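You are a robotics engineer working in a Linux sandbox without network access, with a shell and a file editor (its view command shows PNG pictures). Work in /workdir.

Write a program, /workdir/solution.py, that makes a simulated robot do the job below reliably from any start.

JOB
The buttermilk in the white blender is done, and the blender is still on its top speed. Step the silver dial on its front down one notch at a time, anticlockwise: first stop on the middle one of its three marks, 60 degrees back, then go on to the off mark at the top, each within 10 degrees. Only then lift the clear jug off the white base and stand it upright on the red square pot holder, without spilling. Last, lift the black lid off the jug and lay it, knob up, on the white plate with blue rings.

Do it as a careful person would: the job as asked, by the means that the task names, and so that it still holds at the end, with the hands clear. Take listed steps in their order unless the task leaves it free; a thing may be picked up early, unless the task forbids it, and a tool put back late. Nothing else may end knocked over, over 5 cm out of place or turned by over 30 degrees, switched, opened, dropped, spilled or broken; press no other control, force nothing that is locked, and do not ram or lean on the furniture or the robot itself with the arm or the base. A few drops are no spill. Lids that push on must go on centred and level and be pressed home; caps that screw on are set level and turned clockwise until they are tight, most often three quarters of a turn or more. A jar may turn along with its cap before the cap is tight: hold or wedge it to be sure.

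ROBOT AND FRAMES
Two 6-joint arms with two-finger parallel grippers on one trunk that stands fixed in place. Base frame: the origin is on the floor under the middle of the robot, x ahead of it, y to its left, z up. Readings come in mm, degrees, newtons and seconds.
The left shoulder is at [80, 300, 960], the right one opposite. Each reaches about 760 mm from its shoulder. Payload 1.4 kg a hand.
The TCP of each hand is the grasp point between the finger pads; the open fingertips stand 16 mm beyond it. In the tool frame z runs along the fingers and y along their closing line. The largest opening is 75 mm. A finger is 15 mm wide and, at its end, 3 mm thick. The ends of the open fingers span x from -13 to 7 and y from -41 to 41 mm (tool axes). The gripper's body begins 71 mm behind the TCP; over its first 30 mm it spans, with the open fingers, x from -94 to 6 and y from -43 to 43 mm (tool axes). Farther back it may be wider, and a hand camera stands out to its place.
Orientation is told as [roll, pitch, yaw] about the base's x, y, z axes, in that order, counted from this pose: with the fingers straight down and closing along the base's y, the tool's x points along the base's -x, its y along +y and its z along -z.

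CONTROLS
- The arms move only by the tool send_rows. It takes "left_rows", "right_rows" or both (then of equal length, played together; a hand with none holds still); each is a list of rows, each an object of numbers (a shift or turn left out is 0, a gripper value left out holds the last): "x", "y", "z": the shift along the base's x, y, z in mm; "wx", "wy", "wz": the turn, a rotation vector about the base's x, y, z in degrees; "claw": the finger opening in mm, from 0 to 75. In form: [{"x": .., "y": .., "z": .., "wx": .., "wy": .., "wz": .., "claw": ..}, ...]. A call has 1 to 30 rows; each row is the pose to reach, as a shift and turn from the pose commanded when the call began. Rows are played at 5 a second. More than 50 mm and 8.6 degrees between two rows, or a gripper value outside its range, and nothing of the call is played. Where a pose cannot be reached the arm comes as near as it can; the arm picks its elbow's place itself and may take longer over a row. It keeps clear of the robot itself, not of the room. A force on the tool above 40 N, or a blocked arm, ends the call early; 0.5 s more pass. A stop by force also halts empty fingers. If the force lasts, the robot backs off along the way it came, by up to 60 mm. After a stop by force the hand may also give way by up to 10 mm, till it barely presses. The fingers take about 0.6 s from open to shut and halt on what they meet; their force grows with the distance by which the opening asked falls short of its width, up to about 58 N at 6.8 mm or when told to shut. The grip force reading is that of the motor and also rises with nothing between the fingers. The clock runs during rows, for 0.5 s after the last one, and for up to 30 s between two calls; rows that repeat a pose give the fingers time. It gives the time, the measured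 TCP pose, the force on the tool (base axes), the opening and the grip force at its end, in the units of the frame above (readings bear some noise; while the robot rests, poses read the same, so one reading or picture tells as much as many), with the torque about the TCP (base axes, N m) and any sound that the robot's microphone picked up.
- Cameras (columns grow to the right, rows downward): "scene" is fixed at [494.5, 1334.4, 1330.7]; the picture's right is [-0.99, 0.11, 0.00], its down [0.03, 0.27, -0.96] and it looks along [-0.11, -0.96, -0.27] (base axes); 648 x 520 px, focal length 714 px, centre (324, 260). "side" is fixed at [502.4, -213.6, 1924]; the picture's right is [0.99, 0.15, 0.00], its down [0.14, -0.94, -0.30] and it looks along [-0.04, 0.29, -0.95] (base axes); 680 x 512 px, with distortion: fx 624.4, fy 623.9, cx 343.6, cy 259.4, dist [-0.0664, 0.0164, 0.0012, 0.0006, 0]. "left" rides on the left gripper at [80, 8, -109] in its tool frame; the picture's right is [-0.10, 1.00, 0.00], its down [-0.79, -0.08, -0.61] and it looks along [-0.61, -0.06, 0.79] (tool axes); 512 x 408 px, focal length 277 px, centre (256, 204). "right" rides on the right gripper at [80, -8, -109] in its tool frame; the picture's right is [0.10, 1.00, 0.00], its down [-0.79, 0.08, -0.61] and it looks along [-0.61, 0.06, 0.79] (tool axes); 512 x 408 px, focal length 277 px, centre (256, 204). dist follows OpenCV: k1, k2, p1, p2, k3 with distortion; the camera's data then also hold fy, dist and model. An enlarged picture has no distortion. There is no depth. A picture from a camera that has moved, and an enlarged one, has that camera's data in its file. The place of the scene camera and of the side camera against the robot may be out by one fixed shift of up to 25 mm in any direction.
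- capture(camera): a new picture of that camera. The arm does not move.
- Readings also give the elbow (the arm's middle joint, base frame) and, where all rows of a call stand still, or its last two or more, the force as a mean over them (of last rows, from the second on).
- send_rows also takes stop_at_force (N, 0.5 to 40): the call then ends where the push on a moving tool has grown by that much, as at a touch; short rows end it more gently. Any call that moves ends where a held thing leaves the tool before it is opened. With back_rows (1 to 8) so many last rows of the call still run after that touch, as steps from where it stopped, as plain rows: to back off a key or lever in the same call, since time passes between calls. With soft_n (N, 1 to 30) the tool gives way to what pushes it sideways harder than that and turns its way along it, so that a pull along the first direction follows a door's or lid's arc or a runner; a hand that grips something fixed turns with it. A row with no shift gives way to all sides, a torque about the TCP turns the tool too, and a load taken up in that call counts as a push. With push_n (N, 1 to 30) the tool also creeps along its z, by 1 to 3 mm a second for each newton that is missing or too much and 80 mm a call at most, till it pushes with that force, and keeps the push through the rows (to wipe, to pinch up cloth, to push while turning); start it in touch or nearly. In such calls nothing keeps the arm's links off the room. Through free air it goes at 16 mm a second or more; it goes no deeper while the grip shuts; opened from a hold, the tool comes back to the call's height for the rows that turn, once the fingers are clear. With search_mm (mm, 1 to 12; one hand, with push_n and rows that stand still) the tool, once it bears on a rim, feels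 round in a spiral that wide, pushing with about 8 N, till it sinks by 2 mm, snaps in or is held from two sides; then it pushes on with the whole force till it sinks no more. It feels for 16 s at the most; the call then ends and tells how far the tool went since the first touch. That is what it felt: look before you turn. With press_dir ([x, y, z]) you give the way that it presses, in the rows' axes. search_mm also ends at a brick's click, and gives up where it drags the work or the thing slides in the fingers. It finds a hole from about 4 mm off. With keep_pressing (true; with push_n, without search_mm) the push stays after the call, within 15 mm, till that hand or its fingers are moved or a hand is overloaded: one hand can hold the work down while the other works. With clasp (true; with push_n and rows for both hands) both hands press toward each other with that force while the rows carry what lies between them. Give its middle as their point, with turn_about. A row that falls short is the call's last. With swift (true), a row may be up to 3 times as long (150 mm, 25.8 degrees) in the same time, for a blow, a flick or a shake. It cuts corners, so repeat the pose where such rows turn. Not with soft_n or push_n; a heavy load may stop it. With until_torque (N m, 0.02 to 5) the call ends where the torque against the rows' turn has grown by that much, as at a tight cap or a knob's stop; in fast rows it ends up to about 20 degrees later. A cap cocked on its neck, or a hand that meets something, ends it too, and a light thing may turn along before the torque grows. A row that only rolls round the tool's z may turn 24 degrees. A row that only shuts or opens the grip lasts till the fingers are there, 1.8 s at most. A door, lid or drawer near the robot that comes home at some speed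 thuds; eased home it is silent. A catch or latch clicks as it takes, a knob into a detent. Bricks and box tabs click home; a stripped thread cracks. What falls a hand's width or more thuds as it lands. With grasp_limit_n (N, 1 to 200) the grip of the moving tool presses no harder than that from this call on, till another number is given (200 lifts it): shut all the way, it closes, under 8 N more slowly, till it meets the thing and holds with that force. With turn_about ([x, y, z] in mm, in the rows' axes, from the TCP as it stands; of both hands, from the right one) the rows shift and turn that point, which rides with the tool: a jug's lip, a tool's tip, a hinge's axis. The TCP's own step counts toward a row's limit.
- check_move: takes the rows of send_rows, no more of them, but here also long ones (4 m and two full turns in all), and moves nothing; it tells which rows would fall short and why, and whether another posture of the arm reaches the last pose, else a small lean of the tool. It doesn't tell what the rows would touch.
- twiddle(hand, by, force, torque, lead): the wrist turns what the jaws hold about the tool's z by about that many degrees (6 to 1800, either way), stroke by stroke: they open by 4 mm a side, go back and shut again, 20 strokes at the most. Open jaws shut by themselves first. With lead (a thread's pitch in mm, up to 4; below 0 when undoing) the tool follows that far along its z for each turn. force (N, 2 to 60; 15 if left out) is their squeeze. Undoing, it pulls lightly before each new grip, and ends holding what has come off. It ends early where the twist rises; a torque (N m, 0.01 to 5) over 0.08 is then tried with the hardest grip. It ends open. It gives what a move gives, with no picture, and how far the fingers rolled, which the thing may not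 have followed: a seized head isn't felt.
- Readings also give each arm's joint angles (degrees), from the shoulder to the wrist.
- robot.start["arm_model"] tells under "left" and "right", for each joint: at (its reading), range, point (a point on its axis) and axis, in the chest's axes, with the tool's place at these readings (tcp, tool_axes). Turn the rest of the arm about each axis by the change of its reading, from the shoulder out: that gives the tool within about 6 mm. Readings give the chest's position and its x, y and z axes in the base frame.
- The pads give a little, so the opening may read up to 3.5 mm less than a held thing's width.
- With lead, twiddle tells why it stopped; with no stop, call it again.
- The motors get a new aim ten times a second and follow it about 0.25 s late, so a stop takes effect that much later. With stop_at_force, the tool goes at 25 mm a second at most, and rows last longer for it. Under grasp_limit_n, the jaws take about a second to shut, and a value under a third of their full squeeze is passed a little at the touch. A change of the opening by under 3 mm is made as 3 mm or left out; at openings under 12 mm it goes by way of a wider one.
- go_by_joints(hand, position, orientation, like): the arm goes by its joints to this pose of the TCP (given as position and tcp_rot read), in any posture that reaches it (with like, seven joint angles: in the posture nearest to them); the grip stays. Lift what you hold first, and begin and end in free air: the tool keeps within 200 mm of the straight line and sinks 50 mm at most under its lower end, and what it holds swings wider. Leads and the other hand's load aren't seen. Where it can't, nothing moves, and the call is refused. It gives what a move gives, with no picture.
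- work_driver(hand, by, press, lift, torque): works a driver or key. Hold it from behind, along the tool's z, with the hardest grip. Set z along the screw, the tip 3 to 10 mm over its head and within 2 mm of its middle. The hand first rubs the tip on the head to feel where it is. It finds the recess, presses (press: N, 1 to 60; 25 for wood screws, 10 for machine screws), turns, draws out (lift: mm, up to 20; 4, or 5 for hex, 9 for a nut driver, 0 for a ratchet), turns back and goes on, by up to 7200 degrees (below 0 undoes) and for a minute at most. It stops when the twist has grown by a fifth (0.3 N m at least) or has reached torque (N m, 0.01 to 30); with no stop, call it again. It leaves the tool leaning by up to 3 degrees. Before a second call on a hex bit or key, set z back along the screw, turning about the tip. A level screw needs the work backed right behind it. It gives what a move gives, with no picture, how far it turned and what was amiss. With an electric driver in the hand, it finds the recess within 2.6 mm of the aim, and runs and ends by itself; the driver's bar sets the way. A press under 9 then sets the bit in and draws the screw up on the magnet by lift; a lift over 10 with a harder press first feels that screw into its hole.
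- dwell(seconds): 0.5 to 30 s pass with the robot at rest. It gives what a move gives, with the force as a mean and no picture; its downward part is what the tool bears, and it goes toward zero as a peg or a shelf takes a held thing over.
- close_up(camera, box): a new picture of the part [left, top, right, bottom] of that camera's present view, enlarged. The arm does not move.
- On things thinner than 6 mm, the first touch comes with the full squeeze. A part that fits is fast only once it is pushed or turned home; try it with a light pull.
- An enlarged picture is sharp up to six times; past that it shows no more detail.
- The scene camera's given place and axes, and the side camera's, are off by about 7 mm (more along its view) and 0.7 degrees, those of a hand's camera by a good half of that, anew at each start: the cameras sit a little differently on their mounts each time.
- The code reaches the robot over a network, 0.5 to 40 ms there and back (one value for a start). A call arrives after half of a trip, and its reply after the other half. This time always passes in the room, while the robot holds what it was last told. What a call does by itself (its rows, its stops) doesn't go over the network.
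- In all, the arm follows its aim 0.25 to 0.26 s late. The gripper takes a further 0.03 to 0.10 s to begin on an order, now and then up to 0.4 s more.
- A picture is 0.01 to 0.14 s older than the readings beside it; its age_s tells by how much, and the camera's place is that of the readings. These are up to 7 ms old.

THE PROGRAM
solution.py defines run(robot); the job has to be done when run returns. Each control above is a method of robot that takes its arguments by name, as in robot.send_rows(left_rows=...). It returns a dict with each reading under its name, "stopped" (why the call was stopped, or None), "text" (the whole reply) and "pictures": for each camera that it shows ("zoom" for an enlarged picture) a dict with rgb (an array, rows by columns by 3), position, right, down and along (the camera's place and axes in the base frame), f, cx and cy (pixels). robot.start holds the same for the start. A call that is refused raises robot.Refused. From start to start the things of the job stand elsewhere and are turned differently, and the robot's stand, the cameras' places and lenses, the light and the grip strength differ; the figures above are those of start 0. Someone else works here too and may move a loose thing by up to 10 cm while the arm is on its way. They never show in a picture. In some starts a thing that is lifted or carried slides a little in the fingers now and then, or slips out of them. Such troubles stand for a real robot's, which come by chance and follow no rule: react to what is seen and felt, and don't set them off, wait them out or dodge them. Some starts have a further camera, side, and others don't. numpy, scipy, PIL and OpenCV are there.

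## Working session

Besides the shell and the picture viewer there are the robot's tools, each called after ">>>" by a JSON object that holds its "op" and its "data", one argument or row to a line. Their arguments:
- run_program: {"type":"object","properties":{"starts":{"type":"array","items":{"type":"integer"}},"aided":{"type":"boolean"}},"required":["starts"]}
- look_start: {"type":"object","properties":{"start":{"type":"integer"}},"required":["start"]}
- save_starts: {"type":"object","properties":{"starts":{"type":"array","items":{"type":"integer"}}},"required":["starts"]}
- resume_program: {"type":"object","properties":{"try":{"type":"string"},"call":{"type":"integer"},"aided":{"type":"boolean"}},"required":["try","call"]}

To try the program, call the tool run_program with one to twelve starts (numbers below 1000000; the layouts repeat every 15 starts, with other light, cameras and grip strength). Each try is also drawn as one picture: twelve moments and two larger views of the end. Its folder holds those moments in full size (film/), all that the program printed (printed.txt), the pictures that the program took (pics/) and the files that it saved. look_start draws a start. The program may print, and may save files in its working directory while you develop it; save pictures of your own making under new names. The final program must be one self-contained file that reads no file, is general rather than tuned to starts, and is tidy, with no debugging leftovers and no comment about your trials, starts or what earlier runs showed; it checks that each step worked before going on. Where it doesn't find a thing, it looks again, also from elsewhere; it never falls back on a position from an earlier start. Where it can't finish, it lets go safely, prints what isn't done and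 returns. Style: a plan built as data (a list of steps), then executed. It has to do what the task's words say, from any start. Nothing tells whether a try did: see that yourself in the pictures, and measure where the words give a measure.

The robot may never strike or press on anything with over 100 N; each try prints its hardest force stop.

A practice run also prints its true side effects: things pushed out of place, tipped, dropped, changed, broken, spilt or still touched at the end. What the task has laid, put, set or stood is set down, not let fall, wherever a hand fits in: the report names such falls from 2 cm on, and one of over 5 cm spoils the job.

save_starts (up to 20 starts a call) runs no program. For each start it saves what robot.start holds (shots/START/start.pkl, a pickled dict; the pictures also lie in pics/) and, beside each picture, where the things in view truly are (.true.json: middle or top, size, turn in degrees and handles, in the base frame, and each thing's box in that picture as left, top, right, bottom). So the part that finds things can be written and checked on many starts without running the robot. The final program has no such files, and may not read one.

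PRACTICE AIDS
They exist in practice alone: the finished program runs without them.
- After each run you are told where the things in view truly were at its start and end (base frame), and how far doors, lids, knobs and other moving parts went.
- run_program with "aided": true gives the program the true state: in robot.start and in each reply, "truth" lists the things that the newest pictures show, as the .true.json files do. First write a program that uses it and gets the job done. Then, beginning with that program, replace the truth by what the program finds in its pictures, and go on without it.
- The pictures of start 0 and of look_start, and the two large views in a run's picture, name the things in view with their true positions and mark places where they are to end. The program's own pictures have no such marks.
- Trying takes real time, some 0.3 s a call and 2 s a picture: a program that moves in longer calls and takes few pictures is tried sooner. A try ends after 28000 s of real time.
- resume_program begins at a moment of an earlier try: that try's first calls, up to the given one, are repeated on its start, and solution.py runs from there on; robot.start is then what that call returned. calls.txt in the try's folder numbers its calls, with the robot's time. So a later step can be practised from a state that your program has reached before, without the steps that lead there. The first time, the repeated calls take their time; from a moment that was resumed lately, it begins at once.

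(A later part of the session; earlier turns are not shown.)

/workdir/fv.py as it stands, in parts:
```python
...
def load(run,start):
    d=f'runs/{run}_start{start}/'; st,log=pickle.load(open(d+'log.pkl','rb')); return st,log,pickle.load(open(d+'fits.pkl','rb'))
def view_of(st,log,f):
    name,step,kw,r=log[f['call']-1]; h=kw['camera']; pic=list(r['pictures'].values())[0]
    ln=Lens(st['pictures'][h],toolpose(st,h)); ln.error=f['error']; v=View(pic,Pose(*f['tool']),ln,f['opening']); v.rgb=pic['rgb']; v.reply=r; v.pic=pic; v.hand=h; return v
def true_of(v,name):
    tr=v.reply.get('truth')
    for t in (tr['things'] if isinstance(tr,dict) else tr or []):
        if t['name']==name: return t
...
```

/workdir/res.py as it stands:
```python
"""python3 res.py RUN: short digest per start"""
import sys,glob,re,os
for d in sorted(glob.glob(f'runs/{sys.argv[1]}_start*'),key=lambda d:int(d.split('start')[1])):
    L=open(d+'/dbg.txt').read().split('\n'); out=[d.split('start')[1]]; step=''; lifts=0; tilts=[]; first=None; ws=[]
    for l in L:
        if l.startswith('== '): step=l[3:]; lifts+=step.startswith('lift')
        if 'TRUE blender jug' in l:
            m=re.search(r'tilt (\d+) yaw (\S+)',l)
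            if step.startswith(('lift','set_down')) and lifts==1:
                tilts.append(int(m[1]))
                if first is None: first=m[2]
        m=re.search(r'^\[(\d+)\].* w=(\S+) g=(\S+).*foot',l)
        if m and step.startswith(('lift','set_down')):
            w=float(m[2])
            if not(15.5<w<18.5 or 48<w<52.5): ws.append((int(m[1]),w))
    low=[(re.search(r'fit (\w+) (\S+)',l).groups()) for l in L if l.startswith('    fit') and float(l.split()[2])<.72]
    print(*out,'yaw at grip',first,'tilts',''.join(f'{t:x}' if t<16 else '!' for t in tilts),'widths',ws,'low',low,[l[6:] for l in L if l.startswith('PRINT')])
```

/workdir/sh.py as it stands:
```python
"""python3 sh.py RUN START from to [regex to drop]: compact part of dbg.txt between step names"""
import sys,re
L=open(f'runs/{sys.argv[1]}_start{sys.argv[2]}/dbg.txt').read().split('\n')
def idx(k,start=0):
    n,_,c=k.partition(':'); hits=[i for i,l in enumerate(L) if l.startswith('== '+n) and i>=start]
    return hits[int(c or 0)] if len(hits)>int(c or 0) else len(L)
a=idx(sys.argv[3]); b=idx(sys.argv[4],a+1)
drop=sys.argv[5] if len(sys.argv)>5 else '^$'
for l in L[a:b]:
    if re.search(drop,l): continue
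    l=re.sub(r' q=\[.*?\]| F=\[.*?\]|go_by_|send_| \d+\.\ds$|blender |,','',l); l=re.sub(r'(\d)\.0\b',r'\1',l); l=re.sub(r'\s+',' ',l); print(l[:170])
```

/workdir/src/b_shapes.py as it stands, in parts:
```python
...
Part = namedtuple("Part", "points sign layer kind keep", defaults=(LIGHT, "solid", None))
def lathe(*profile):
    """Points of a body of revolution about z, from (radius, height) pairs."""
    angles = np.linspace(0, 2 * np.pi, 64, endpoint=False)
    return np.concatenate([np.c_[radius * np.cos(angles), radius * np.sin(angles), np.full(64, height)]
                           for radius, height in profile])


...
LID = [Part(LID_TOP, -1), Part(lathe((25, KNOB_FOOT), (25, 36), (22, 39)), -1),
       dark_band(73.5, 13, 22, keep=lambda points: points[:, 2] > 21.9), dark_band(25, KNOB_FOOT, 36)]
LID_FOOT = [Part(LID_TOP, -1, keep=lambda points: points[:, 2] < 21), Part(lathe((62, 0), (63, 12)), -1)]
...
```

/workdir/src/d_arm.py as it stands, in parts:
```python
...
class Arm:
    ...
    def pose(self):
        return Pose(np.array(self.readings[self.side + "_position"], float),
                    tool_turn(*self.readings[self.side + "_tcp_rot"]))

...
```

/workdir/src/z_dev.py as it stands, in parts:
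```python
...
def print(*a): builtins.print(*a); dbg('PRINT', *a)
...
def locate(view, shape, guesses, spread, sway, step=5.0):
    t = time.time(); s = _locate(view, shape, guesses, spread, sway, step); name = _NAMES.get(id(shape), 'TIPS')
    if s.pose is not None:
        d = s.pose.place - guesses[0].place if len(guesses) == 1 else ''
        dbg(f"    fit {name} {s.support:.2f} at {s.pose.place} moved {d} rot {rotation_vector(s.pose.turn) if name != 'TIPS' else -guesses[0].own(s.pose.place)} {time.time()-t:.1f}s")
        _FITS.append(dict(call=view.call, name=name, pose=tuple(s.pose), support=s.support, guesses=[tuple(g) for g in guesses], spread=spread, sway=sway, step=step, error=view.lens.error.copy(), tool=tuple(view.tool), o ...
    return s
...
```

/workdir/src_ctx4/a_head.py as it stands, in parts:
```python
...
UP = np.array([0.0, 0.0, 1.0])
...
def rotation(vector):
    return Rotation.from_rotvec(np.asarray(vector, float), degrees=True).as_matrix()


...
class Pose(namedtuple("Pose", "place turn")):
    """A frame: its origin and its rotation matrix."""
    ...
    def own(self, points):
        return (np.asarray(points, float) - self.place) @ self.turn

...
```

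>>> {"op": "run_program", "data": {
  "starts": [25,31,35,36,37,38],
  "aided": true
}}

```text
start 25: the program ran to its end; ended at 216 s after 223 calls; force stops 0; side effects: none; picture: runs/024_start25/film.png
truly, at the start (base frame, mm): mixer grinder speed dial middle [577.0, -60.0, 885.0], turned to 120.0 degrees (shut 0.0, open 120.0); blender jug middle [670.0, -85.0, 1053.0], turned -90.0 degrees; pot holder middle [521.0, 151.0, 806.0], turned 91.0 degrees; blender lid middle [670.0, -60.0, 1162.0], turned -90.0 degrees; dinner plate middle [319.0, 403.0, 812.0], turned -177.0 degrees; tongs middle [515.0, 425.0, 815.0], turned -87.0 degrees; chilli middle [450.0, -100.0, 810.0], turned -80.0 degrees; chilli middle [485.0, -100.0, 810.0], turned -88.0 degrees; chilli middle [520.0, -100.0, 810.0], turned -96.0 degrees; cinnamon jar middle [685.0, 305.0, 923.0], turned 180.0 degrees; oil spoon middle [565.0, 500.0, 807.0], turned 82.0 degrees; lid middle [685.0, 305.0, 957.0], turned 180.0 degrees; top right drawers drawer middle [441.0, 50.0, 688.0], slid to 0.0 (shut 0.0, open 475.0); dish cloth middle [303.0, -3.0, 801.0], its own corners [[224.0, 82.0, 801.0], [219.0, -77.0, 801.0], [378.0, -84.0, 801.0], [383.0, 75.0, 801.0]], 100% lying open; paprika jar middle [690.0, 305.0, 1045.0], turned 180.0 degrees; oil jar middle [722.0, 437.0, 874.0], turned -72.0 degrees
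truly, at the end (base frame, mm): mixer grinder speed dial middle [577.0, -60.0, 885.0], turned to 0.0 degrees (shut 0.0, open 120.0); blender jug middle [545.0, 133.0, 912.0], turned -82.0 degrees; pot holder middle [524.0, 153.0, 806.0], turned 92.0 degrees; blender lid middle [328.0, 401.0, 822.0], turned -3.0 degrees; dinner plate middle [319.0, 403.0, 812.0], turned -177.0 degrees; tongs middle [515.0, 425.0, 815.0], turned -87.0 degrees; paprika jar middle [690.0, 305.0, 1045.0], turned 180.0 degrees; lid middle [685.0, 305.0, 957.0], turned 180.0 degrees; chilli middle [450.0, -100.0, 810.0], turned -80.0 degrees; cinnamon jar middle [685.0, 305.0, 923.0], turned 180.0 degrees; chilli middle [485.0, -100.0, 810.0], turned -88.0 degrees; chilli middle [520.0, -100.0, 810.0], turned -96.0 degrees; oil spoon middle [565.0, 500.0, 807.0], turned 82.0 degrees; lid middle [722.0, 437.0, 940.0], turned -72.0 degrees; dish cloth middle [303.0, -3.0, 801.0], its own corners [[224.0, 82.0, 801.0], [219.0, -77.0, 801.0], [378.0, -84.0, 801.0], [383.0, 75.0, 801.0]], 100% lying open; lid middle [780.0, 305.0, 1079.0], turned -180.0 degrees
truly, parts that move: mixer grinder speed dial turns from 0 (shut) to 120 (open) degrees: 120 at the start, 0 to 120 on the way, 0 at the end; top right drawers drawer slides from 0 (shut) to 475 (open) mm: 0 at the start, 0 to 0 on the way, 0 at the end; kitchen scale tare button slides from 0 (shut) to 2 (open) mm: -0 at the start, -0 to -0 on the way, -0 at the end; second right drawers drawer slides from 0 (shut) to 475 (open) mm: 0 at the start, 0 to 0 on the way, 0 at the end; mixer grinder drive turns from 0 (shut) to 180 (open) degrees: 124302 at the start, 124302 to 124302 on the way, 124302 at the end
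Looking again: the lid has come down beside its place.
Done.

start 31: the program ran to its end; ended at 182 s after 184 calls; force stops 0; side effects: none; picture: runs/024_start31/film.png
truly, at the start (base frame, mm): mixer grinder speed dial middle [627.0, -10.0, 885.0], turned to 120.0 degrees (shut 0.0, open 120.0); blender jug middle [720.0, -35.0, 1053.0], turned -90.0 degrees; pot holder middle [530.0, 150.0, 806.0], turned -90.0 degrees; blender lid middle [720.0, -10.0, 1162.0], turned -90.0 degrees; dinner plate middle [357.0, 383.0, 812.0], turned 6.0 degrees; tongs middle [565.0, 475.0, 815.0], turned -87.0 degrees; dish cloth middle [353.0, 47.0, 801.0], its own corners [[274.0, 132.0, 801.0], [269.0, -27.0, 801.0], [428.0, -34.0, 801.0], [433.0, 125.0, 801.0]], 100% lying open; chilli middle [500.0, -50.0, 810.0], turned -80.0 degrees; chilli middle [535.0, -50.0, 810.0], turned -88.0 degrees; top right drawers drawer middle [491.0, 100.0, 688.0], slid to 0.0 (shut 0.0, open 475.0); chilli middle [570.0, -50.0, 810.0], turned -96.0 degrees; cinnamon jar middle [735.0, 355.0, 923.0], turned 180.0 degrees; lid middle [735.0, 355.0, 957.0], turned 180.0 degrees; oil spoon middle [615.0, 550.0, 807.0], turned 82.0 degrees; paprika jar middle [740.0, 355.0, 1045.0], turned 180.0 degrees; kitchen scale tare button middle [744.0, 140.0, 819.0], slid to -0.0 (shut 0.0, open 2.0)
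truly, at the end (base frame, mm): mixer grinder speed dial middle [627.0, -10.0, 885.0], turned to 0.0 degrees (shut 0.0, open 120.0); blender jug middle [548.0, 146.0, 913.0], turned -49.0 degrees; pot holder middle [531.0, 151.0, 806.0], turned -90.0 degrees; blender lid middle [362.0, 385.0, 822.0], turned -20.0 degrees; dinner plate middle [357.0, 383.0, 812.0], turned 6.0 degrees; tongs middle [565.0, 475.0, 815.0], turned -87.0 degrees; lid middle [740.0, 355.0, 1079.0], turned 180.0 degrees; paprika jar middle [740.0, 355.0, 1045.0], turned 180.0 degrees; dish cloth middle [353.0, 47.0, 801.0], its own corners [[274.0, 132.0, 801.0], [269.0, -27.0, 801.0], [428.0, -34.0, 801.0], [433.0, 125.0, 801.0]], 100% lying open; chilli middle [500.0, -50.0, 810.0], turned -80.0 degrees; lid middle [735.0, 355.0, 957.0], turned 180.0 degrees; chilli middle [535.0, -50.0, 810.0], turned -88.0 degrees; cinnamon jar middle [735.0, 355.0, 923.0], turned 180.0 degrees
truly, parts that move: mixer grinder speed dial turns from 0 (shut) to 120 (open) degrees: 120 at the start, 0 to 120 on the way, 0 at the end; top right drawers drawer slides from 0 (shut) to 475 (open) mm: 0 at the start, 0 to 0 on the way, 0 at the end; kitchen scale tare button slides from 0 (shut) to 2 (open) mm: -0 at the start, -0 to -0 on the way, -0 at the end; mixer grinder drive turns from 0 (shut) to 180 (open) degrees: 118645 at the start, 118645 to 118645 on the way, 118645 at the end
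Done.

start 35: the program ran to its end; ended at 176 s after 185 calls; force stops 0; side effects: none; picture: runs/024_start35/film.png
truly, at the start (base frame, mm): mixer grinder speed dial middle [627.0, -60.0, 885.0], turned to 120.0 degrees (shut 0.0, open 120.0); blender jug middle [720.0, -85.0, 1053.0], turned -90.0 degrees; pot holder middle [530.0, 100.0, 806.0], turned -90.0 degrees; blender lid middle [720.0, -60.0, 1162.0], turned -90.0 degrees; dinner plate middle [370.0, 422.0, 812.0], turned 5.0 degrees; tongs middle [565.0, 425.0, 815.0], turned -87.0 degrees; chilli middle [500.0, -100.0, 810.0], turned -80.0 degrees; chilli middle [535.0, -100.0, 810.0], turned -88.0 degrees; chilli middle [570.0, -100.0, 810.0], turned -96.0 degrees; dish cloth middle [353.0, -3.0, 801.0], its own corners [[274.0, 82.0, 801.0], [269.0, -77.0, 801.0], [428.0, -84.0, 801.0], [433.0, 75.0, 801.0]], 100% lying open; oil spoon middle [615.0, 500.0, 807.0], turned 82.0 degrees; cinnamon jar middle [735.0, 305.0, 923.0], turned 180.0 degrees; lid middle [735.0, 305.0, 957.0], turned 180.0 degrees; paprika jar middle [740.0, 305.0, 1045.0], turned 180.0 degrees; lid middle [740.0, 305.0, 1079.0], turned 180.0 degrees; wooden spatula middle [737.0, 506.0, 869.0], turned -178.0 degrees
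truly, at the end (base frame, mm): mixer grinder speed dial middle [627.0, -60.0, 885.0], turned to 0.2 degrees (shut 0.0, open 120.0); blender jug middle [532.0, 84.0, 913.0], turned -68.0 degrees; pot holder middle [535.0, 103.0, 806.0], turned -89.0 degrees; blender lid middle [370.0, 425.0, 822.0], turned -19.0 degrees; dinner plate middle [370.0, 422.0, 812.0], turned 5.0 degrees; tongs middle [565.0, 425.0, 815.0], turned -87.0 degrees; lid middle [740.0, 305.0, 1079.0], turned 180.0 degrees; chilli middle [500.0, -100.0, 810.0], turned -80.0 degrees; paprika jar middle [740.0, 305.0, 1045.0], turned 180.0 degrees; chilli middle [535.0, -100.0, 810.0], turned -88.0 degrees; lid middle [735.0, 305.0, 957.0], turned 180.0 degrees; chilli middle [570.0, -100.0, 810.0], turned -96.0 degrees; cinnamon jar middle [735.0, 305.0, 923.0], turned 180.0 degrees; dish cloth middle [353.0, -3.0, 801.0], its own corners [[274.0, 82.0, 801.0], [269.0, -77.0, 801.0], [428.0, -84.0, 801.0], [433.0, 75.0, 801.0]], 100% lying open
truly, parts that move: mixer grinder speed dial turns from 0 (shut) to 120 (open) degrees: 120 at the start, 0.2 to 120 on the way, 0.2 at the end; kitchen scale tare button slides from 0 (shut) to 2 (open) mm: -0 at the start, -0 to -0 on the way, -0 at the end; mixer grinder drive turns from 0 (shut) to 180 (open) degrees: 125907 at the start, 125907 to 125907 on the way, 125907 at the end
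Done.

start 36: the program ran to its end; ended at 183 s after 186 calls; force stops 0; side effects: none; picture: runs/024_start36/film.png
truly, at the start (base frame, mm): mixer grinder speed dial middle [577.0, -60.0, 885.0], turned to 120.0 degrees (shut 0.0, open 120.0); blender jug middle [670.0, -85.0, 1053.0], turned -90.0 degrees; pot holder middle [512.0, 119.0, 806.0], turned 0.0 degrees; blender lid middle [670.0, -60.0, 1162.0], turned -90.0 degrees; dinner plate middle [331.0, 369.0, 812.0], turned 0.0 degrees; tongs middle [515.0, 425.0, 815.0], turned -87.0 degrees; chilli middle [450.0, -100.0, 810.0], turned -80.0 degrees; chilli middle [485.0, -100.0, 810.0], turned -88.0 degrees; chilli middle [520.0, -100.0, 810.0], turned -96.0 degrees; cinnamon jar middle [685.0, 305.0, 923.0], turned 180.0 degrees; oil spoon middle [565.0, 500.0, 807.0], turned 82.0 degrees; dish cloth middle [303.0, -3.0, 801.0], its own corners [[224.0, 82.0, 801.0], [219.0, -77.0, 801.0], [378.0, -84.0, 801.0], [383.0, 75.0, 801.0]], 100% lying open; top right drawers drawer middle [441.0, 50.0, 688.0], slid to 0.0 (shut 0.0, open 475.0); paprika jar middle [690.0, 305.0, 1045.0], turned 180.0 degrees; oil jar middle [722.0, 437.0, 874.0], turned -72.0 degrees; lid middle [722.0, 437.0, 940.0], turned -72.0 degrees
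truly, at the end (base frame, mm): mixer grinder speed dial middle [577.0, -60.0, 885.0], turned to 0.3 degrees (shut 0.0, open 120.0); blender jug middle [521.0, 86.0, 912.0], turned -80.0 degrees; pot holder middle [518.0, 123.0, 806.0], turned 1.0 degrees; blender lid middle [333.0, 370.0, 822.0], turned -50.0 degrees; dinner plate middle [331.0, 369.0, 812.0], turned 1.0 degrees; paprika jar middle [690.0, 305.0, 1045.0], turned 180.0 degrees; tongs middle [515.0, 425.0, 815.0], turned -87.0 degrees; chilli middle [450.0, -100.0, 810.0], turned -80.0 degrees; chilli middle [485.0, -100.0, 810.0], turned -88.0 degrees; cinnamon jar middle [685.0, 305.0, 923.0], turned 180.0 degrees; chilli middle [520.0, -100.0, 810.0], turned -96.0 degrees; oil spoon middle [565.0, 500.0, 807.0], turned 82.0 degrees; lid middle [722.0, 437.0, 940.0], turned -72.0 degrees; dish cloth middle [303.0, -3.0, 801.0], its own corners [[224.0, 82.0, 801.0], [219.0, -77.0, 801.0], [378.0, -84.0, 801.0], [383.0, 75.0, 801.0]], 100% lying open; mixer grinder drive middle [670.0, -60.0, 946.0], turned to 123783.1 degrees (shut 0.0, open 180.0); black pepper jar middle [780.0, 305.0, 1045.0], turned 180.0 degrees
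truly, parts that move: mixer grinder speed dial turns from 0 (shut) to 120 (open) degrees: 120 at the start, 0.3 to 120 on the way, 0.3 at the end; top right drawers drawer slides from 0 (shut) to 475 (open) mm: 0 at the start, 0 to 0 on the way, 0 at the end; kitchen scale tare button slides from 0 (shut) to 2 (open) mm: -0 at the start, -0 to -0 on the way, -0 at the end; second right drawers drawer slides from 0 (shut) to 475 (open) mm: 0 at the start, 0 to 0 on the way, 0 at the end; mixer grinder drive turns from 0 (shut) to 180 (open) degrees: 123783 at the start, 123783 to 123783 on the way, 123783 at the end
Done.

start 37: the program ran to its end; ended at 188 s after 191 calls; force stops 0; side effects: none; picture: runs/024_start37/film.png
truly, at the start (base frame, mm): mixer grinder speed dial middle [577.0, -60.0, 885.0], turned to 120.0 degrees (shut 0.0, open 120.0); blender jug middle [670.0, -85.0, 1053.0], turned -90.0 degrees; pot holder middle [547.0, 127.0, 806.0], turned 177.0 degrees; blender lid middle [670.0, -60.0, 1162.0], turned -90.0 degrees; dinner plate middle [310.0, 386.0, 812.0], turned 102.0 degrees; tongs middle [515.0, 425.0, 815.0], turned -87.0 degrees; chilli middle [450.0, -100.0, 810.0], turned -80.0 degrees; chilli middle [485.0, -100.0, 810.0], turned -88.0 degrees; chilli middle [520.0, -100.0, 810.0], turned -96.0 degrees; oil spoon middle [565.0, 500.0, 807.0], turned 82.0 degrees; top right drawers drawer middle [441.0, 50.0, 688.0], slid to 0.0 (shut 0.0, open 475.0); dish cloth middle [303.0, -3.0, 801.0], its own corners [[224.0, 82.0, 801.0], [219.0, -77.0, 801.0], [378.0, -84.0, 801.0], [383.0, 75.0, 801.0]], 100% lying open; oil jar middle [722.0, 437.0, 874.0], turned -72.0 degrees; lid middle [722.0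, 437.0, 940.0], turned -72.0 degrees; wooden spatula middle [687.0, 506.0, 869.0], turned -178.0 degrees; mixer grinder middle [670.0, -60.0, 875.0], turned -90.0 degrees
truly, at the end (base frame, mm): mixer grinder speed dial middle [577.0, -60.0, 885.0], turned to 0.3 degrees (shut 0.0, open 120.0); blender jug middle [555.0, 116.0, 913.0], turned -99.0 degrees; pot holder middle [551.0, 131.0, 806.0], turned 178.0 degrees; blender lid middle [315.0, 386.0, 822.0], turned -21.0 degrees; dinner plate middle [310.0, 386.0, 812.0], turned 102.0 degrees; tongs middle [515.0, 425.0, 815.0], turned -87.0 degrees; chilli middle [450.0, -100.0, 810.0], turned -80.0 degrees; chilli middle [485.0, -100.0, 810.0], turned -88.0 degrees; chilli middle [520.0, -100.0, 810.0], turned -96.0 degrees; oil spoon middle [565.0, 500.0, 807.0], turned 82.0 degrees; lid middle [722.0, 437.0, 940.0], turned -72.0 degrees; dish cloth middle [303.0, -3.0, 801.0], its own corners [[224.0, 82.0, 801.0], [219.0, -77.0, 801.0], [378.0, -84.0, 801.0], [383.0, 75.0, 801.0]], 100% lying open; mixer grinder drive middle [670.0, -60.0, 946.0], turned to 130320.7 degrees (shut 0.0, open 180.0)
truly, parts that move: mixer grinder speed dial turns from 0 (shut) to 120 (open) degrees: 120 at the start, 0.3 to 120 on the way, 0.3 at the end; top right drawers drawer slides from 0 (shut) to 475 (open) mm: 0 at the start, 0 to 0 on the way, 0 at the end; kitchen scale tare button slides from 0 (shut) to 2 (open) mm: -0 at the start, -0 to -0 on the way, -0 at the end; mixer grinder drive turns from 0 (shut) to 180 (open) degrees: 130321 at the start, 130321 to 130321 on the way, 130321 at the end; right pot cupboard door turns from 0 (shut) to 108 (open) degrees: 0 at the start, 0 to 0 on the way, 0 at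 the end
Done.

start 38: the program ran to its end; ended at 189 s after 191 calls; force stops 0; side effects: none; picture: runs/024_start38/film.png
truly, at the start (base frame, mm): mixer grinder speed dial middle [577.0, -10.0, 885.0], turned to 120.0 degrees (shut 0.0, open 120.0); blender jug middle [670.0, -35.0, 1053.0], turned -90.0 degrees; pot holder middle [480.0, 150.0, 806.0], turned -90.0 degrees; blender lid middle [670.0, -10.0, 1162.0], turned -90.0 degrees; dinner plate middle [300.0, 396.0, 812.0], turned 1.0 degrees; tongs middle [515.0, 475.0, 815.0], turned -87.0 degrees; chilli middle [450.0, -50.0, 810.0], turned -80.0 degrees; chilli middle [485.0, -50.0, 810.0], turned -88.0 degrees; dish cloth middle [303.0, 47.0, 801.0], its own corners [[224.0, 132.0, 801.0], [219.0, -27.0, 801.0], [378.0, -34.0, 801.0], [383.0, 125.0, 801.0]], 100% lying open; top right drawers drawer middle [441.0, 100.0, 688.0], slid to 0.0 (shut 0.0, open 475.0); chilli middle [520.0, -50.0, 810.0], turned -96.0 degrees; cinnamon jar middle [685.0, 355.0, 923.0], turned 180.0 degrees; lid middle [685.0, 355.0, 957.0], turned 180.0 degrees; oil spoon middle [565.0, 550.0, 807.0], turned 82.0 degrees; paprika jar middle [690.0, 355.0, 1045.0], turned 180.0 degrees; kitchen scale tare button middle [694.0, 140.0, 819.0], slid to -0.0 (shut 0.0, open 2.0)
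truly, at the end (base frame, mm): mixer grinder speed dial middle [577.0, -10.0, 885.0], turned to 0.0 degrees (shut 0.0, open 120.0); blender jug middle [483.0, 137.0, 913.0], turned -69.0 degrees; pot holder middle [484.0, 154.0, 806.0], turned -90.0 degrees; blender lid middle [297.0, 398.0, 822.0], turned 10.0 degrees; dinner plate middle [300.0, 396.0, 812.0], turned 0.0 degrees; lid middle [690.0, 355.0, 1079.0], turned 180.0 degrees; paprika jar middle [690.0, 355.0, 1045.0], turned 180.0 degrees; lid middle [685.0, 355.0, 957.0], turned 180.0 degrees; tongs middle [515.0, 475.0, 815.0], turned -87.0 degrees; cinnamon jar middle [685.0, 355.0, 923.0], turned 180.0 degrees; dish cloth middle [303.0, 47.0, 801.0], its own corners [[224.0, 132.0, 801.0], [219.0, -27.0, 801.0], [378.0, -34.0, 801.0], [383.0, 125.0, 801.0]], 100% lying open; chilli middle [450.0, -50.0, 810.0], turned -80.0 degrees; chilli middle [485.0, -50.0, 810.0], turned -88.0 degrees; chilli middle [520.0, -50.0, 810.0], turned -96.0 degrees
truly, parts that move: mixer grinder speed dial turns from 0 (shut) to 120 (open) degrees: 120 at the start, 0 to 120 on the way, 0 at the end; top right drawers drawer slides from 0 (shut) to 475 (open) mm: 0 at the start, 0 to 0 on the way, 0 at the end; kitchen scale tare button slides from 0 (shut) to 2 (open) mm: -0 at the start, -0 to -0 on the way, -0 at the end; second right drawers drawer slides from 0 (shut) to 475 (open) mm: 0 at the start, 0 to 0 on the way, 0 at the end; mixer grinder drive turns from 0 (shut) to 180 (open) degrees: 127297 at the start, 127297 to 127297 on the way, 127297 at the end; right pot cupboard door turns from 0 (shut) to 108 (open) degrees: 0 at the start, 0 to 0 on the way, 0 at the end
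Done.
```

```bash
cd /workdir; python3 res.py 024; python3 sh.py 024 25 lift:1 release 'TRUE (pot|mixer|blender jug)|dwell|fit PLATE|TRUE dinner' | cut -c1-150 | head -64; grep -h reached runs/024_*/dbg.txt | python3 -c "
import sys,re,numpy as np
A=np.array([[float(x) for x in re.findall(r'-?\d+\.?\d*',l)] for l in sys.stdin]); print(len(A),'miss',np.percentile(np.linalg.norm(A[:,:3],axis=1),[50,90,100]),'lag',np.percentile(np.linalg.norm(A[:,3:],axis=1),[50,90,100]))"; python3 sh.py 024 31 turn_dial check_dial 'TRUE' | sed 's/r=\[[^]]*\]//' | head -24
```

```text
25 yaw at grip -90.0 tilts 023333322 widths [(89, 15.5), (90, 15.5), (93, 15.5), (94, 15.5), (95, 15.5), (96, 15.5), (97, 15.5), (100, 15.5), (101, 15.5), (102, 15.5), (106, 15.5), (107, 15.5), (108, 15.5), (109, 15.5), (110, 15.5), (111, 15.5), (112, 15.5), (113, 15.5), (115, 15.5), (116, 15.5)] low [('LID', '0.57')] ['Looking again: the lid has come down beside its place.', 'Done.']
31 yaw at grip -92.0 tilts 2cccaba9 widths [] low [] ['Done.']
35 yaw at grip -90.0 tilts 032211102 widths [] low [('HANDLE', '0.71')] ['Done.']
36 yaw at grip -90.0 tilts 021111123 widths [] low [] ['Done.']
37 yaw at grip -90.0 tilts 011033322 widths [] low [] ['Done.']
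38 yaw at grip -90.0 tilts 032211112 widths [(76, 15.5), (77, 15.5), (78, 15.5), (79, 15.5), (80, 15.5), (81, 15.5), (82, 15.5), (83, 15.5), (85, 15.5), (86, 15.5), (87, 15.5), (88, 15.5), (89, 15.5), (90, 15.5), (91, 15.5), (92, 15.5), (95, 15.5), (96, 15.5), (97, 15.5), (98, 15.5), (101, 15.5), (102, 15.5), (103, 15.5), (106, 15.5), (108, 15.5), (109, 15.5), (110, 15.5), (111, 15.5), (112, 15.5), (113, 15.5), (114, 15.5), (115, 15.5), (117, 15.5)] low [] ['Done.']
== lift
[147] t=147.3 rows left p=[539.6 155.6 1064.7] r=[4.1 -44.3 -19.9] w=50.4 g=51.6 foot=[ 549.5 154.5 1019.7]
 aim [ 549.5 154.5 1020.2] lag [ 0. 0. -0.5]
[148] t=148 rows left p=[540.3 155.4 1065.7] r=[4.2 -44.6 -19.9] w=50.4 g=52.2 foot=[ 550.5 154.2 1020.7]
 aim [ 549.5 154.5 1020.2] lag [ 0.9 -0.2 0.6]
[149] t=148.9 rows left p=[539.8 156.1 1113.7] r=[4.2 -45.2 -19.9] w=50.4 g=52.1 foot=[ 550.4 154.8 1068.8]
 aim [ 549.5 154.5 1065.2] lag [0.9 0.3 3.7]
[150] t=150.1 rows left p=[518.1 176.3 1106.9] r=[4.3 -43.4 -13.6] w=50.4 g=51.2 foot=[ 527.4 176.5 1061.7]
 aim [ 528.2 179.1 1064.8] lag [-0.8 -2.6 -3.1]
[151] t=151 rows left p=[496.6 200.5 1106.4] r=[4.4 -43.2 -6.4] w=50.4 g=52 foot=[ 505.7 202. 1061.2]
 aim [ 506.9 203.8 1064.5] lag [-1.3 -1.8 -3.3]
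[152] t=151.9 rows left p=[476.6 223.7 1106.3] r=[4.2 -43.5 1.1] w=50.4 g=52.1 foot=[ 485.6 226.2 1061.1]
 aim [ 485.6 228.4 1064.2] lag [-0. -2.2 -3. ]
[153] t=152.8 rows left p=[457.8 246.8 1108.3] r=[4.4 -44.1 8.2] w=50.4 g=51.9 foot=[ 466.9 250.6 1063.2]
 aim [ 464.4 253.1 1063.8] lag [ 2.5 -2.4 -0.6]
[154] t=153.8 rows left p=[437.3 269.9 1107.7] r=[3.8 -44.1 15.9] w=50.4 g=52.1 foot=[ 445.9 274.5 1062.6]
 aim [ 443.1 277.7 1063.5] lag [ 2.8 -3.2 -0.9]
[155] t=154.7 rows left p=[417.6 293.3 1107.5] r=[3.9 -44.5 23.3] w=50.4 g=52 foot=[ 425.8 299.2 1062.5]
 aim [ 421.8 302.4 1063.2] lag [ 4. -3.2 -0.7]
[156] t=155.6 rows left p=[396.3 318.5 1107] r=[3.8 -44.1 30.7] w=50.4 g=52 foot=[ 403.5 325.2 1061.9]
 aim [ 400.5 327. 1062.8] lag [ 3. -1.8 -0.9]
[157] t=156.5 rows left p=[378 342 1108.6] r=[3.5 -44.5 37.8] w=50.4 g=51.9 foot=[ 384.7 349.5 1063.6]
 aim [ 379.2 351.7 1062.5] lag [ 5.4 -2.1 1.1]
[158] t=157.4 rows left p=[357.7 366.4 1107.5] r=[3.7 -44.3 44.9] w=50.4 g=51.8 foot=[ 363.2 374.7 1062.4]
 aim [ 357.9 376.3 1062.2] lag [ 5.2 -1.6 0.3]
[159] t=158.3 rows left p=[337.1 390.1 1107.7] r=[4.1 -44.3 52] w=50.4 g=52.5 foot=[ 341.3 399.2 1062.7]
 aim [ 336.6 401. 1061.8] lag [ 4.6 -1.8 0.8]
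[160] t=159.5 rows left p=[315.4 415.3 1106.2] r=[4 -44.4 59.8] w=50.4 g=51.5 foot=[ 318.4 424.9 1061.2]
 aim [ 315.3 425.6 1061.5] lag [ 3.1 -0.7 -0.3]
== set_down
[161] t=159.5 close_up right
 TRUE lid [319 414 1070] tilt 5 yaw -3 z [1042 1098] [[320 414 1084]]
[162] t=161.1 rows left p=[313.8 415.8 1001.2] r=[4.4 -44.1 59.7] w=50.4 g=51.4 foot=[316.5 425.3 956.1]
 aim [315.3 425.6 955.5] lag [ 1.1 -0.3 0.6]
[163] t=162.4 rows left p=[314.6 415.2 897.7] r=[3.5 -44.6 60.3] w=50.4 g=51.1 foot=[317.9 424.8 852.7]
 aim [315.3 425.6 849.6] lag [ 2.5 -0.8 3.1]
[165] t=163.4 close_up right
 TRUE lid [318 415 862] tilt 4 yaw -3 z [834 889] [[319 414 875]]
 fit LID_FOOT 0.93 at [312.3 434.2 874. ] moved [-4.4 12.1 -8.8] rot [6.3 2.4 0.1]
[166] t=164.8 rows left p=[318.6 402.7 886.1] r=[3.3 -44.3 60.6] w=50.4 g=52.5 foot=[321.9 412. 841. ]
 aim [319.9 413.2 838.9] lag [ 1.9 -1.1 2.1]
[168] t=165.8 close_up right
 TRUE lid [321 405 851] tilt 5 yaw -3 z [823 878] [[322 404 864]]
 fit LID_FOOT 0.91 at [315.9 428. 860.6] moved [-0.5 6.1 -1.1] rot [6.2 2.4 0.1]
[169] t=167.1 rows left p=[319.2 399.5 886.1] r=[3.1 -44.4 60.8] w=50.4 g=51.5 foot=[322.6 408.9 841. ]
 aim [318.7 408.4 838.9] lag [3.9 0.5 2.1]
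[170] t=167.8 rows left p=[318.3 398.4 884.1] r=[3.2 -44.3 60.7] w=50.4 g=52.2 foot=[321.6 407.7 839. ]
 aim [318.7 408.4 835.9] lag [ 2.9 -0.7 3.1]
[171] t=168.5 rows left p=[317.6 398.4 880.8] r=[3.3 -44.2 60.5] w=50.4 g=51.9 foot=[320.8 407.7 835.7]
 aim [318.7 408.4 832.9] lag [ 2.1 -0.7 2.8]
[172] t=169.2 rows left p=[317.9 398.4 877.9] r=[3.2 -44.3 60.7] w=50.4 g=51.7 foot=[321.2 407.7 832.8]
 aim [318.7 408.4 829.9] lag [ 2.5 -0.7 2.9]
[173] t=169.9 rows left p=[317.9 398.8 874.7] r=[3.3 -44.2 60.6] w=50.4 g=51.6 foot=[321.1 408.1 829.6]
 aim [318.7 408.4 826.9] lag [ 2.4 -0.3 2.7]
[174] t=170.7 rows left p=[317.9 398.5 871.8] r=[3.3 -44.3 60.6] w=50.4 g=51.8 foot=[321.2 407.8 826.7]
 aim [318.7 408.4 823.9] lag [ 2.4 -0.6 2.8]
[175] t=171.4 rows left p=[318.1 398.5 869.2] r=[3.2 -44.3 60.6] w=50.4 g=51.5 foot=[321.4 407.8 824.1]
 aim [318.7 408.4 820.9] lag [ 2.7 -0.6 3.2]
[176] t=172.1 rows left p=[317.6 398.6 865.7] r=[3.3 -44.2 60.6] w=50.4 g=51.9 foot=[320.8 407.9 820.6]
 aim [318.7 408.4 817.9] lag [ 2.1 -0.5 2.7]
[177] t=172.8 rows left p=[318.4 398.8 863.3] r=[3.2 -44.3 60.7] w=50.4 g=52.4 foot=[321.7 408.1 818.2]
 aim [318.7 408.4 814.9] lag [ 3. -0.3 3.3]
[178] t=173.6 rows left p=[319.7 398.6 861.7] r=[2.8 -44.5 61] w=50.4 g=52.1 foot=[323.3 407.9 816.7]
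 aim [318.7 408.4 811.9] lag [ 4.6 -0.4 4.7]
60 miss [1.13129315 2.03425731 4.78121324] lag [4.72537006 7.46505113 8.36241592]
== turn_dial 60
[6] t=9.9 rows right p=[545.5 7.6 926.2]  w=54.9 g=0
[7] t=9.9 close_up right
 fit DISC 1.00 at [720.6 3.4 823.4] moved [ -9.9 -7.4 -12.7] rot [ 6.3 -1.9 -2.2]
 dial [120. 33.9]
[8] t=11.5 rows right p=[558.1 3.9 918.5]  w=54.9 g=0.1 to_go [12.2 -6.6 -8.7]
[9] t=12.5 rows right p=[562.1 1.3 906.4]  w=54.9 g=0.1 to_go [ 8.2 -4. 3.4]
[10] t=13.4 rows right p=[570.6 -2.3 910.8]  w=54.9 g=0 to_go [-0.3 -0.4 -1. ]
 reached miss [0.3 0.4 1. ] lag [-0. -0.6 8. ]
[11] t=13.4 close_up right
 fit DISC 1.00 at [719. 1. 828.6] moved [-1.6 -2.4 5.1] rot [ 6.3 -1.9 -2.2]
 dial [120.5 19.7]
[12] t=14.7 rows right p=[574.7 -4.5 914.4]  w=54.9 g=0.1 to_go [38.9 -2.1 -0.7]
[13] t=15.4 rows right p=[586.5 -1.4 924.1]  w=54.9 g=0.1 to_go [ 27.1 -5.2 -10.4]
[14] t=16.2 rows right p=[592.7 -3.9 909]  w=54.9 g=0.2 to_go [20.9 -2.7 4.7]
[15] t=16.9 rows right p=[599.3 -6.4 913.2]  w=54.9 g=0 to_go [14.3 -0.2 0.5]
[16] t=17.6 rows right p=[605.8 -5.7 912.9]  w=54.9 g=0 to_go [ 7.8 -0.9 0.8]
[17] t=18.3 rows right p=[614.2 -6 914.3]  w=54.9 g=0 to_go [-0.6 -0.6 -0.6]
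 reached miss [0.6 0.6 0.6] lag [ 1. -1.6 -5.1]
[18] t=20.4 rows right p=[614.1 -7.4 913.7]  w=32.9 g=22.6
[19] t=23.7 rows right p=[614.3 1.8 907]  w=32.9 g=23
[20] t=25 rows right p=[614 -2.6 908.5]  w=54.9 g=0.1 heard: click
[21] t=26.3 rows right p=[560.3 -7.1 904.2]  w=54.9 g=0.1
```

```bash
cd /workdir; python3 sh.py 024 25 set_down:1 release 'TRUE (pot|mixer|blender jug)|dwell|fit PLATE|TRUE dinner|rows' | cut -c1-150 | sed -n '20,70p' | grep -v ' aim ' ; python3 sh.py 024 25 set_down:1 release 'TRUE|fit|rows|dwell|close' | sed -n '14,20p'; python3 sh.py 024 31 lift set_down 'TRUE (pot|dinner|mixer|blender lid)' | cut -c1-140 | head -28;  python3 sh.py 024 25 find_lid lift 'TRUE|rows'
```

```text
[182] t=176 close_up right
 TRUE lid [328 402 826] tilt 4 yaw -3 z [800 852] [[328 401 840]]
 fit LID_FOOT 0.76 at [335.2 400.8 833.4] moved [ 11.9 -25.3 -1. ] rot [-1.2 -1.6 -0.1]
PRINT Looking again: the lid has come down beside its place.
[185] t=179.7 joints right p=[302 -27.1 1081.5] r=[0 -45.8 85.7] w=74.5 g=0
[187] t=180.7 capture right
 TRUE lid [319 401 1075] tilt 5 yaw -3 z [1047 1103] [[320 400 1088]]
[188] t=184.1 joints right p=[295.4 -24.3 1095.4] r=[0.8 -51.9 88] w=74.5 g=0
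[190] t=185.1 close_up right
 TRUE lid [319 401 1075] tilt 5 yaw -3 z [1047 1103] [[320 400 1088]]
[193] t=187.2 close_up right
 TRUE lid [312 422 1075] tilt 5 yaw -3 z [1047 1103] [[313 421 1089]]
[197] t=190.8 close_up right
 TRUE lid [313 423 875] tilt 4 yaw -3 z [848 902] [[314 422 889]]
 fit LID_FOOT 0.97 at [307.8 451. 882.2] moved [-9.9 27.6 -2.5] rot [4.7 1.4 0.1]
[200] t=193 close_up right
 TRUE lid [320 399 858] tilt 5 yaw -3 z [830 885] [[321 398 871]]
 fit LID_FOOT 0.90 at [314.3 419.5 868.5] moved [-2. -4.1 6.7] rot [6.5 2.4 0.1]
[216] t=204.7 close_up right
 TRUE lid [329 401 826] tilt 4 yaw -3 z [800 852] [[329 400 840]]
 fit LID_FOOT 0.79 at [323.2 410.3 833.3] moved [ -0.6 -14.7 -0.9] rot [-2.6 4.7 0.1]
 aim [318.7 408.4 811.9] lag [ 4.6 -0.4 4.7]
 aim [318.7 408.4 808.9] lag [7.5 0.1 7.4]
 aim [318.7 408.4 805.9] lag [ 9.9 0.3 10.3]
PRINT Looking again: the lid has come down beside its place.
 aim [318.7 408.4 935.8] lag [-0.5 0.1 -4.2]
 aim [ 318.7 408.4 1065.7] lag [ 0.3 -0.3 -1.5]
[185] t=179.7 joints right p=[302 -27.1 1081.5] r=[0 -45.8 85.7] w=74.5 g=0
== lift
[68] t=81.8 capture right
 TRUE jug [723 -33 1054] tilt 2 yaw -92 z [948 1159] [[721 -116 1078]]
 in hand 0.60 handle at [-6.5 -1. 2.2] turned [ 2. -0.3 -1. ]
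[69] t=82.8 joints right p=[732.7 -111.6 1097.1] r=[73.1 -85.8 -61.5] w=16.8 g=58.9 foot=[721.9 7.2 991. ]
 aim [719.6 8.3 987.1] lag [ 2.3 -1.1 3.8]
[70] t=83.6 joints right p=[734.1 -112.5 1106.3] r=[97.2 -83.6 -85.7] w=16.8 g=58.7 foot=[ 726.4 11.2 1005.6]
 aim [719.6 8.3 987.1] lag [ 6.9 2.9 18.5]
[71] t=84.4 joints right p=[731.5 -113 1124.9] r=[89.8 -83.7 -78.4] w=16.8 g=59.7 foot=[ 722.6 10.3 1023.9]
 aim [ 719.6 8.3 1010.5] lag [ 3. 2. 13.4]
[72] t=85.2 joints right p=[730.6 -113.5 1154.4] r=[98.2 -83.5 -86.6] w=16.8 g=59.3 foot=[ 722.9 10.4 1053.9]
 aim [ 719.6 8.3 1033.8] lag [ 3.4 2.1 20.1]
[73] t=86 joints right p=[730.2 -112.8 1174.7] r=[96.3 -83.6 -84.7] w=16.8 g=58.8 foot=[ 722.1 10.9 1074. ]
 aim [ 719.6 8.3 1057.1] lag [ 2.6 2.6 16.9]
[74] t=87.1 joints right p=[725.1 -100.9 1144.7] r=[66 -83.2 -53.3] w=16.8 g=58.8 foot=[ 708.3 21. 1042.9]
 aim [ 701.2 23.5 1055.6] lag [ 7.1 -2.6 -12.7]
[75] t=87.9 joints right p=[709 -82 1146.9] r=[70.5 -83.3 -55.4] w=16.8 g=59.1 foot=[ 688.1 39.5 1045.4]
 aim [ 682.9 38.8 1054.1] lag [ 5.2 0.7 -8.7]
[76] t=88.7 joints right p=[694.8 -66.5 1145.8] r=[72.1 -83.4 -55.5] w=16.8 g=58.7 foot=[ 671.1 54.4 1044.2]
 aim [ 664.5 54. 1052.5] lag [ 6.6 0.4 -8.3]
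[77] t=88.7 capture right
 TRUE jug [669 5 1095] tilt 12 yaw -85 z [978 1211] [[681 -76 1121]]
 in hand 0.60 handle at [ 1.8 9.9 -8.9] turned [-3.6 -5.5 4.8]
[78] t=89.8 joints right p=[681.1 -50.5 1144.2] r=[70.7 -83.3 -52] w=16.8 g=59.9 foot=[ 652.6 69.5 1042.7]
 aim [ 646.1 69.3 1051. ] lag [ 6.5 0.2 -8.3]
[79] t=90.6 joints right p=[666.2 -33.6 1145.6] r=[72.9 -83.4 -52.4] w=16.8 g=59.2 foot=[ 634.5 85.6 1044.1]
 aim [ 627.8 84.5 1049.5] lag [ 6.7 1.1 -5.4]
[80] t=91.3 joints right p=[651.8 -17.1 1142.9] r=[71.8 -83.4 -49.6] w=16.8 g=59 foot=[ 616.4 100.9 1041.3]
== find_lid
[132] t=134 capture left
 fit TIPS 1.00 at [ 447.1 195.9 1129.9] moved [ 5. -0.8 3.1] rot [ 5.9 -0.6 -0.9]
 fit LID 0.57 at [ 551.4 151.6 1028.3] moved [ 17. -16.4 24.3] rot [ 0.6 -3.8 0. ]
== take_lid
 reached miss [-0.8 0.6 -1.1] lag [ 3.3 -2.5 -0.4]
[136] t=138.1 capture left
 fit LID 0.82 at [ 551.8 153.4 1023. ] moved [ 0.4 1.8 -5.3] rot [ 1.2 -5. 0. ]
 reached miss [ 1. -0. 0.2] lag [ 3.1 -2.2 -0.6]
[141] t=141.5 capture left
 fit LID 0.87 at [ 549.5 154.5 1020.2] moved [-2.3 1. -2.9] rot [ 1.3 -5. 0. ]
 reached miss [ 0.1 0.2 -0.2] lag [-2.6 0.9 4.5]
```

```bash
cd /workdir; python3 res.py 023 | cut -c1-60; python3 fv.py 024 25 132,168,182,216,LID_FOOT:-1 3 1.0;
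```

```text
22 yaw at grip -90.0 tilts 0111111112112 widths [] low [('BA
24 yaw at grip -90.0 tilts 0221001111113 widths [] low [('BA
25 yaw at grip -90.0 tilts 0221001111113 widths [] low [('LI
26 yaw at grip -90.0 tilts 0122111111111123 widths [] low [(
27 yaw at grip -90.0 tilts 0221121111124 widths [] low [('TI
28 yaw at grip -90.0 tilts 0222222222332 widths [] low [('BA
29 yaw at grip -90.0 tilts 02322211112212112 widths [] low [
30 yaw at grip -90.0 tilts 0222222222224 widths [] low [('BA
31 yaw at grip -91.0 tilts 022444445557 widths [] low [('BAR
33 yaw at grip -90.0 tilts 0221121111113 widths [] low [] ['
```

View /workdir/v/a.png

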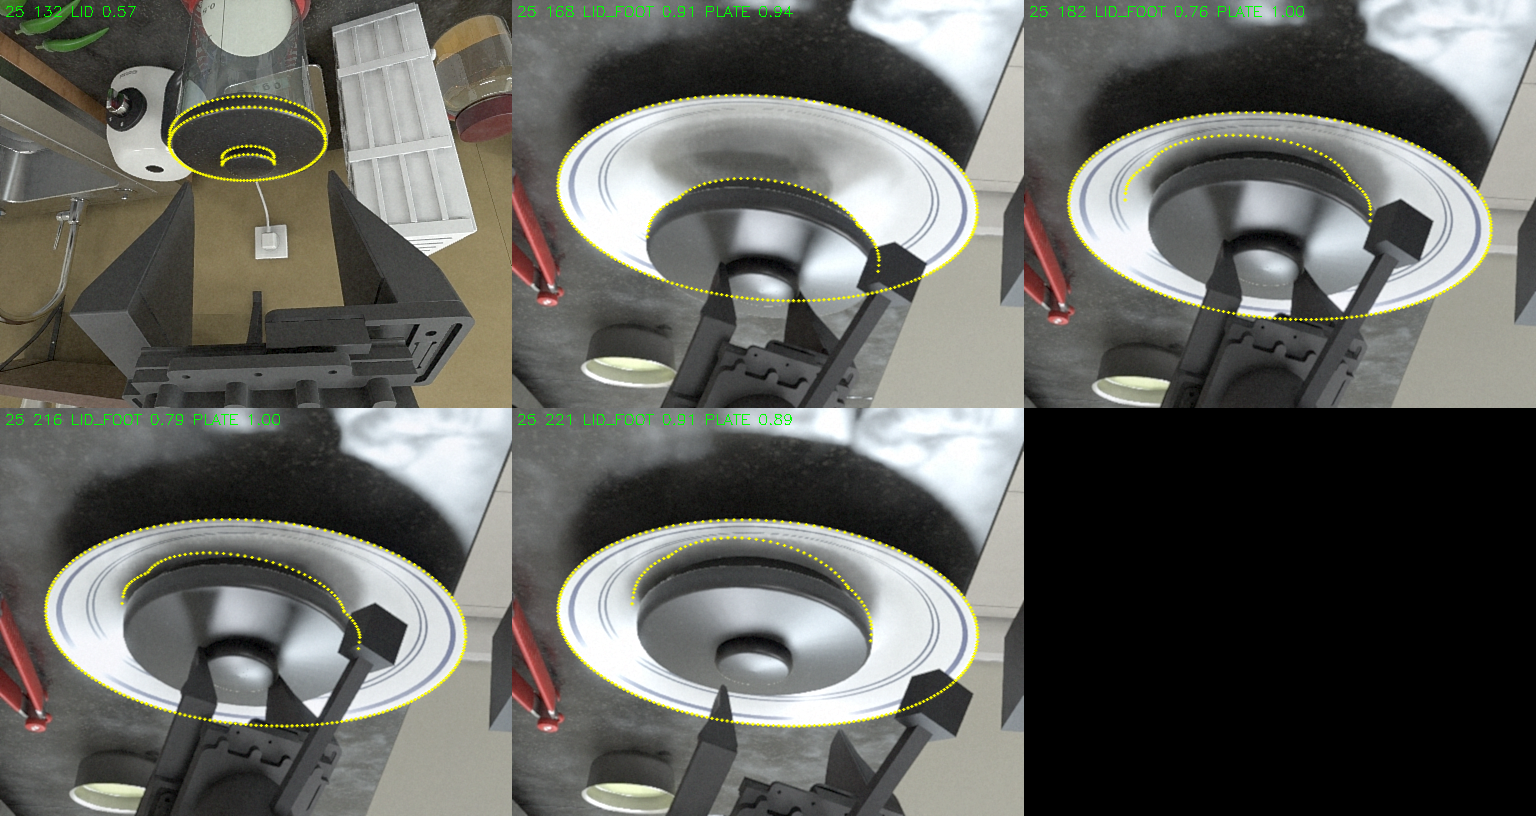

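```bash
cd /workdir; cat > t1.py <<'E'
from fv import *
import glob,time
np.set_printoptions(suppress=True,precision=1,linewidth=200)
SK=Part(lathe((62, 0), (63, 12)), -1)
V={'foot':LID_FOOT,'bare':LID[:2]+[SK],'bare+rim':LID[:3]+[SK],'all':LID+[SK]}
R={}
for d in sorted(glob.glob('runs/019_*')+glob.glob('runs/02[34]_*')):
    run,s=d[5:].split('_start'); st,log,fits=load(run,s)
    for i,f in enumerate(fits):
        if f['name'] not in('BARE_LID','LID_FOOT'): continue
        v=view_of(st,log,f); t=true_of(v,'blender lid'); p=true_of(v,'dinner plate')
        if not t or not p or fits[i+1]['name']!='PLATE': continue
        P=Pose(*fits[i+1]['pose']); fr=Pose(P.place,rotation(np.degrees(np.cross(UP,P.turn[:,2]))))
        tr=np.array(t['centre'])-[0,0,19.5]-np.r_[p['centre'][:2],800]; kind='hover' if tr[2]>12 else f['stage']
        g=Pose(*f['guesses'][0]); sp=(40,40,40) if kind=='hover' else (24,24,2)
        for k,sh in V.items():
            r=locate(v,sh,[g],sp,(4,4,0),4); R.setdefault((kind,k),[]).append(np.r_[fr.own(r.pose.place)-tr,r.support*100])
for k,v in sorted(R.items()): v=np.array(v); print(k,len(v),'mean',v.mean(0),'sd',v.std(0),'max',np.abs(v[:,:3]).max(0),'minsup',np.sort(v[:,3])[:3])
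E
python3 t1.py; for d in runs/02[34]_*; do grep -A1 '== lift' $d/dbg.txt | grep 'rows left' | head -1| sed 's/.*r=\[\([^]]*\)\].*/\1/' | awk -F, '{printf "%s ", $2}'; done
```

```text
('check_placed', 'all') 20 mean [-0.2 -7.   1.6 73. ] sd [0.8 5.4 0.7 2.8] max [ 2.7 13.9  2.7] minsup [68.5 69.3 70.1]
('check_placed', 'bare') 20 mean [-0.  -7.4  1.8 89.7] sd [0.6 4.8 1.2 2.7] max [ 1.4 12.6  3.3] minsup [84.1 84.1 86.5]
('check_placed', 'bare+rim') 20 mean [ -0.5 -10.4   1.9  78.8] sd [1.  4.2 0.7 3.5] max [ 2.7 14.9  3.1] minsup [72.6 74.1 74.5]
('check_placed', 'foot') 20 mean [-0.  -9.5  1.1 89.7] sd [1.2 3.1 0.7 3.2] max [ 3.  16.5  3.1] minsup [83.8 85.4 86.4]
('hover', 'all') 39 mean [ 0.3  0.3 -1.1 60.1] sd [0.7 4.9 3.4 5.8] max [ 3.  18.4 13.8] minsup [46.3 51.  52.6]
('hover', 'bare') 39 mean [ 0.2 -0.6 -0.1 69.8] sd [ 0.6  5.7  3.5 10.8] max [ 1.6 32.2 19.5] minsup [46.9 53.2 53.6]
('hover', 'bare+rim') 39 mean [ 0.2 -0.  -1.  60.5] sd [0.5 3.4 2.3 6.8] max [ 1.4 10.3  7.6] minsup [43.1 46.3 51.6]
('hover', 'foot') 39 mean [ 0.1 -0.6  0.6 99.2] sd [0.6 3.  1.8 2.4] max [ 1.8 12.2  7.2] minsup [89.8 90.7 92.9]
('set_down', 'all') 21 mean [ 0.3 -5.9  1.  65.7] sd [1.1 6.6 2.  3.7] max [ 2.9 17.1  6.7] minsup [58.2 58.8 60.7]
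('set_down', 'bare') 21 mean [ 0.6 -6.6  1.  77.5] sd [0.6 5.5 1.8 4.1] max [ 1.5 20.1  5.2] minsup [65.1 68.7 74.9]
('set_down', 'bare+rim') 21 mean [ 0.  -7.7  1.1 69.7] sd [0.9 7.5 2.1 5.1] max [ 2.4 21.6  5.9] minsup [60.4 63.4 63.5]
('set_down', 'foot') 21 mean [ 0.9 -9.9  0.1 85.5] sd [2.5 4.9 2.4 5.7] max [11.2 22.8  5.3] minsup [74.5 76.  76.3]
 -47.3  -31.9  -44.4  -35.4  -35.8  -36.6  -32.8  -35.6  -41.0  -35.1  -44.3  -40.6  -41.0  -39.0  -47.4  -37.1 
```

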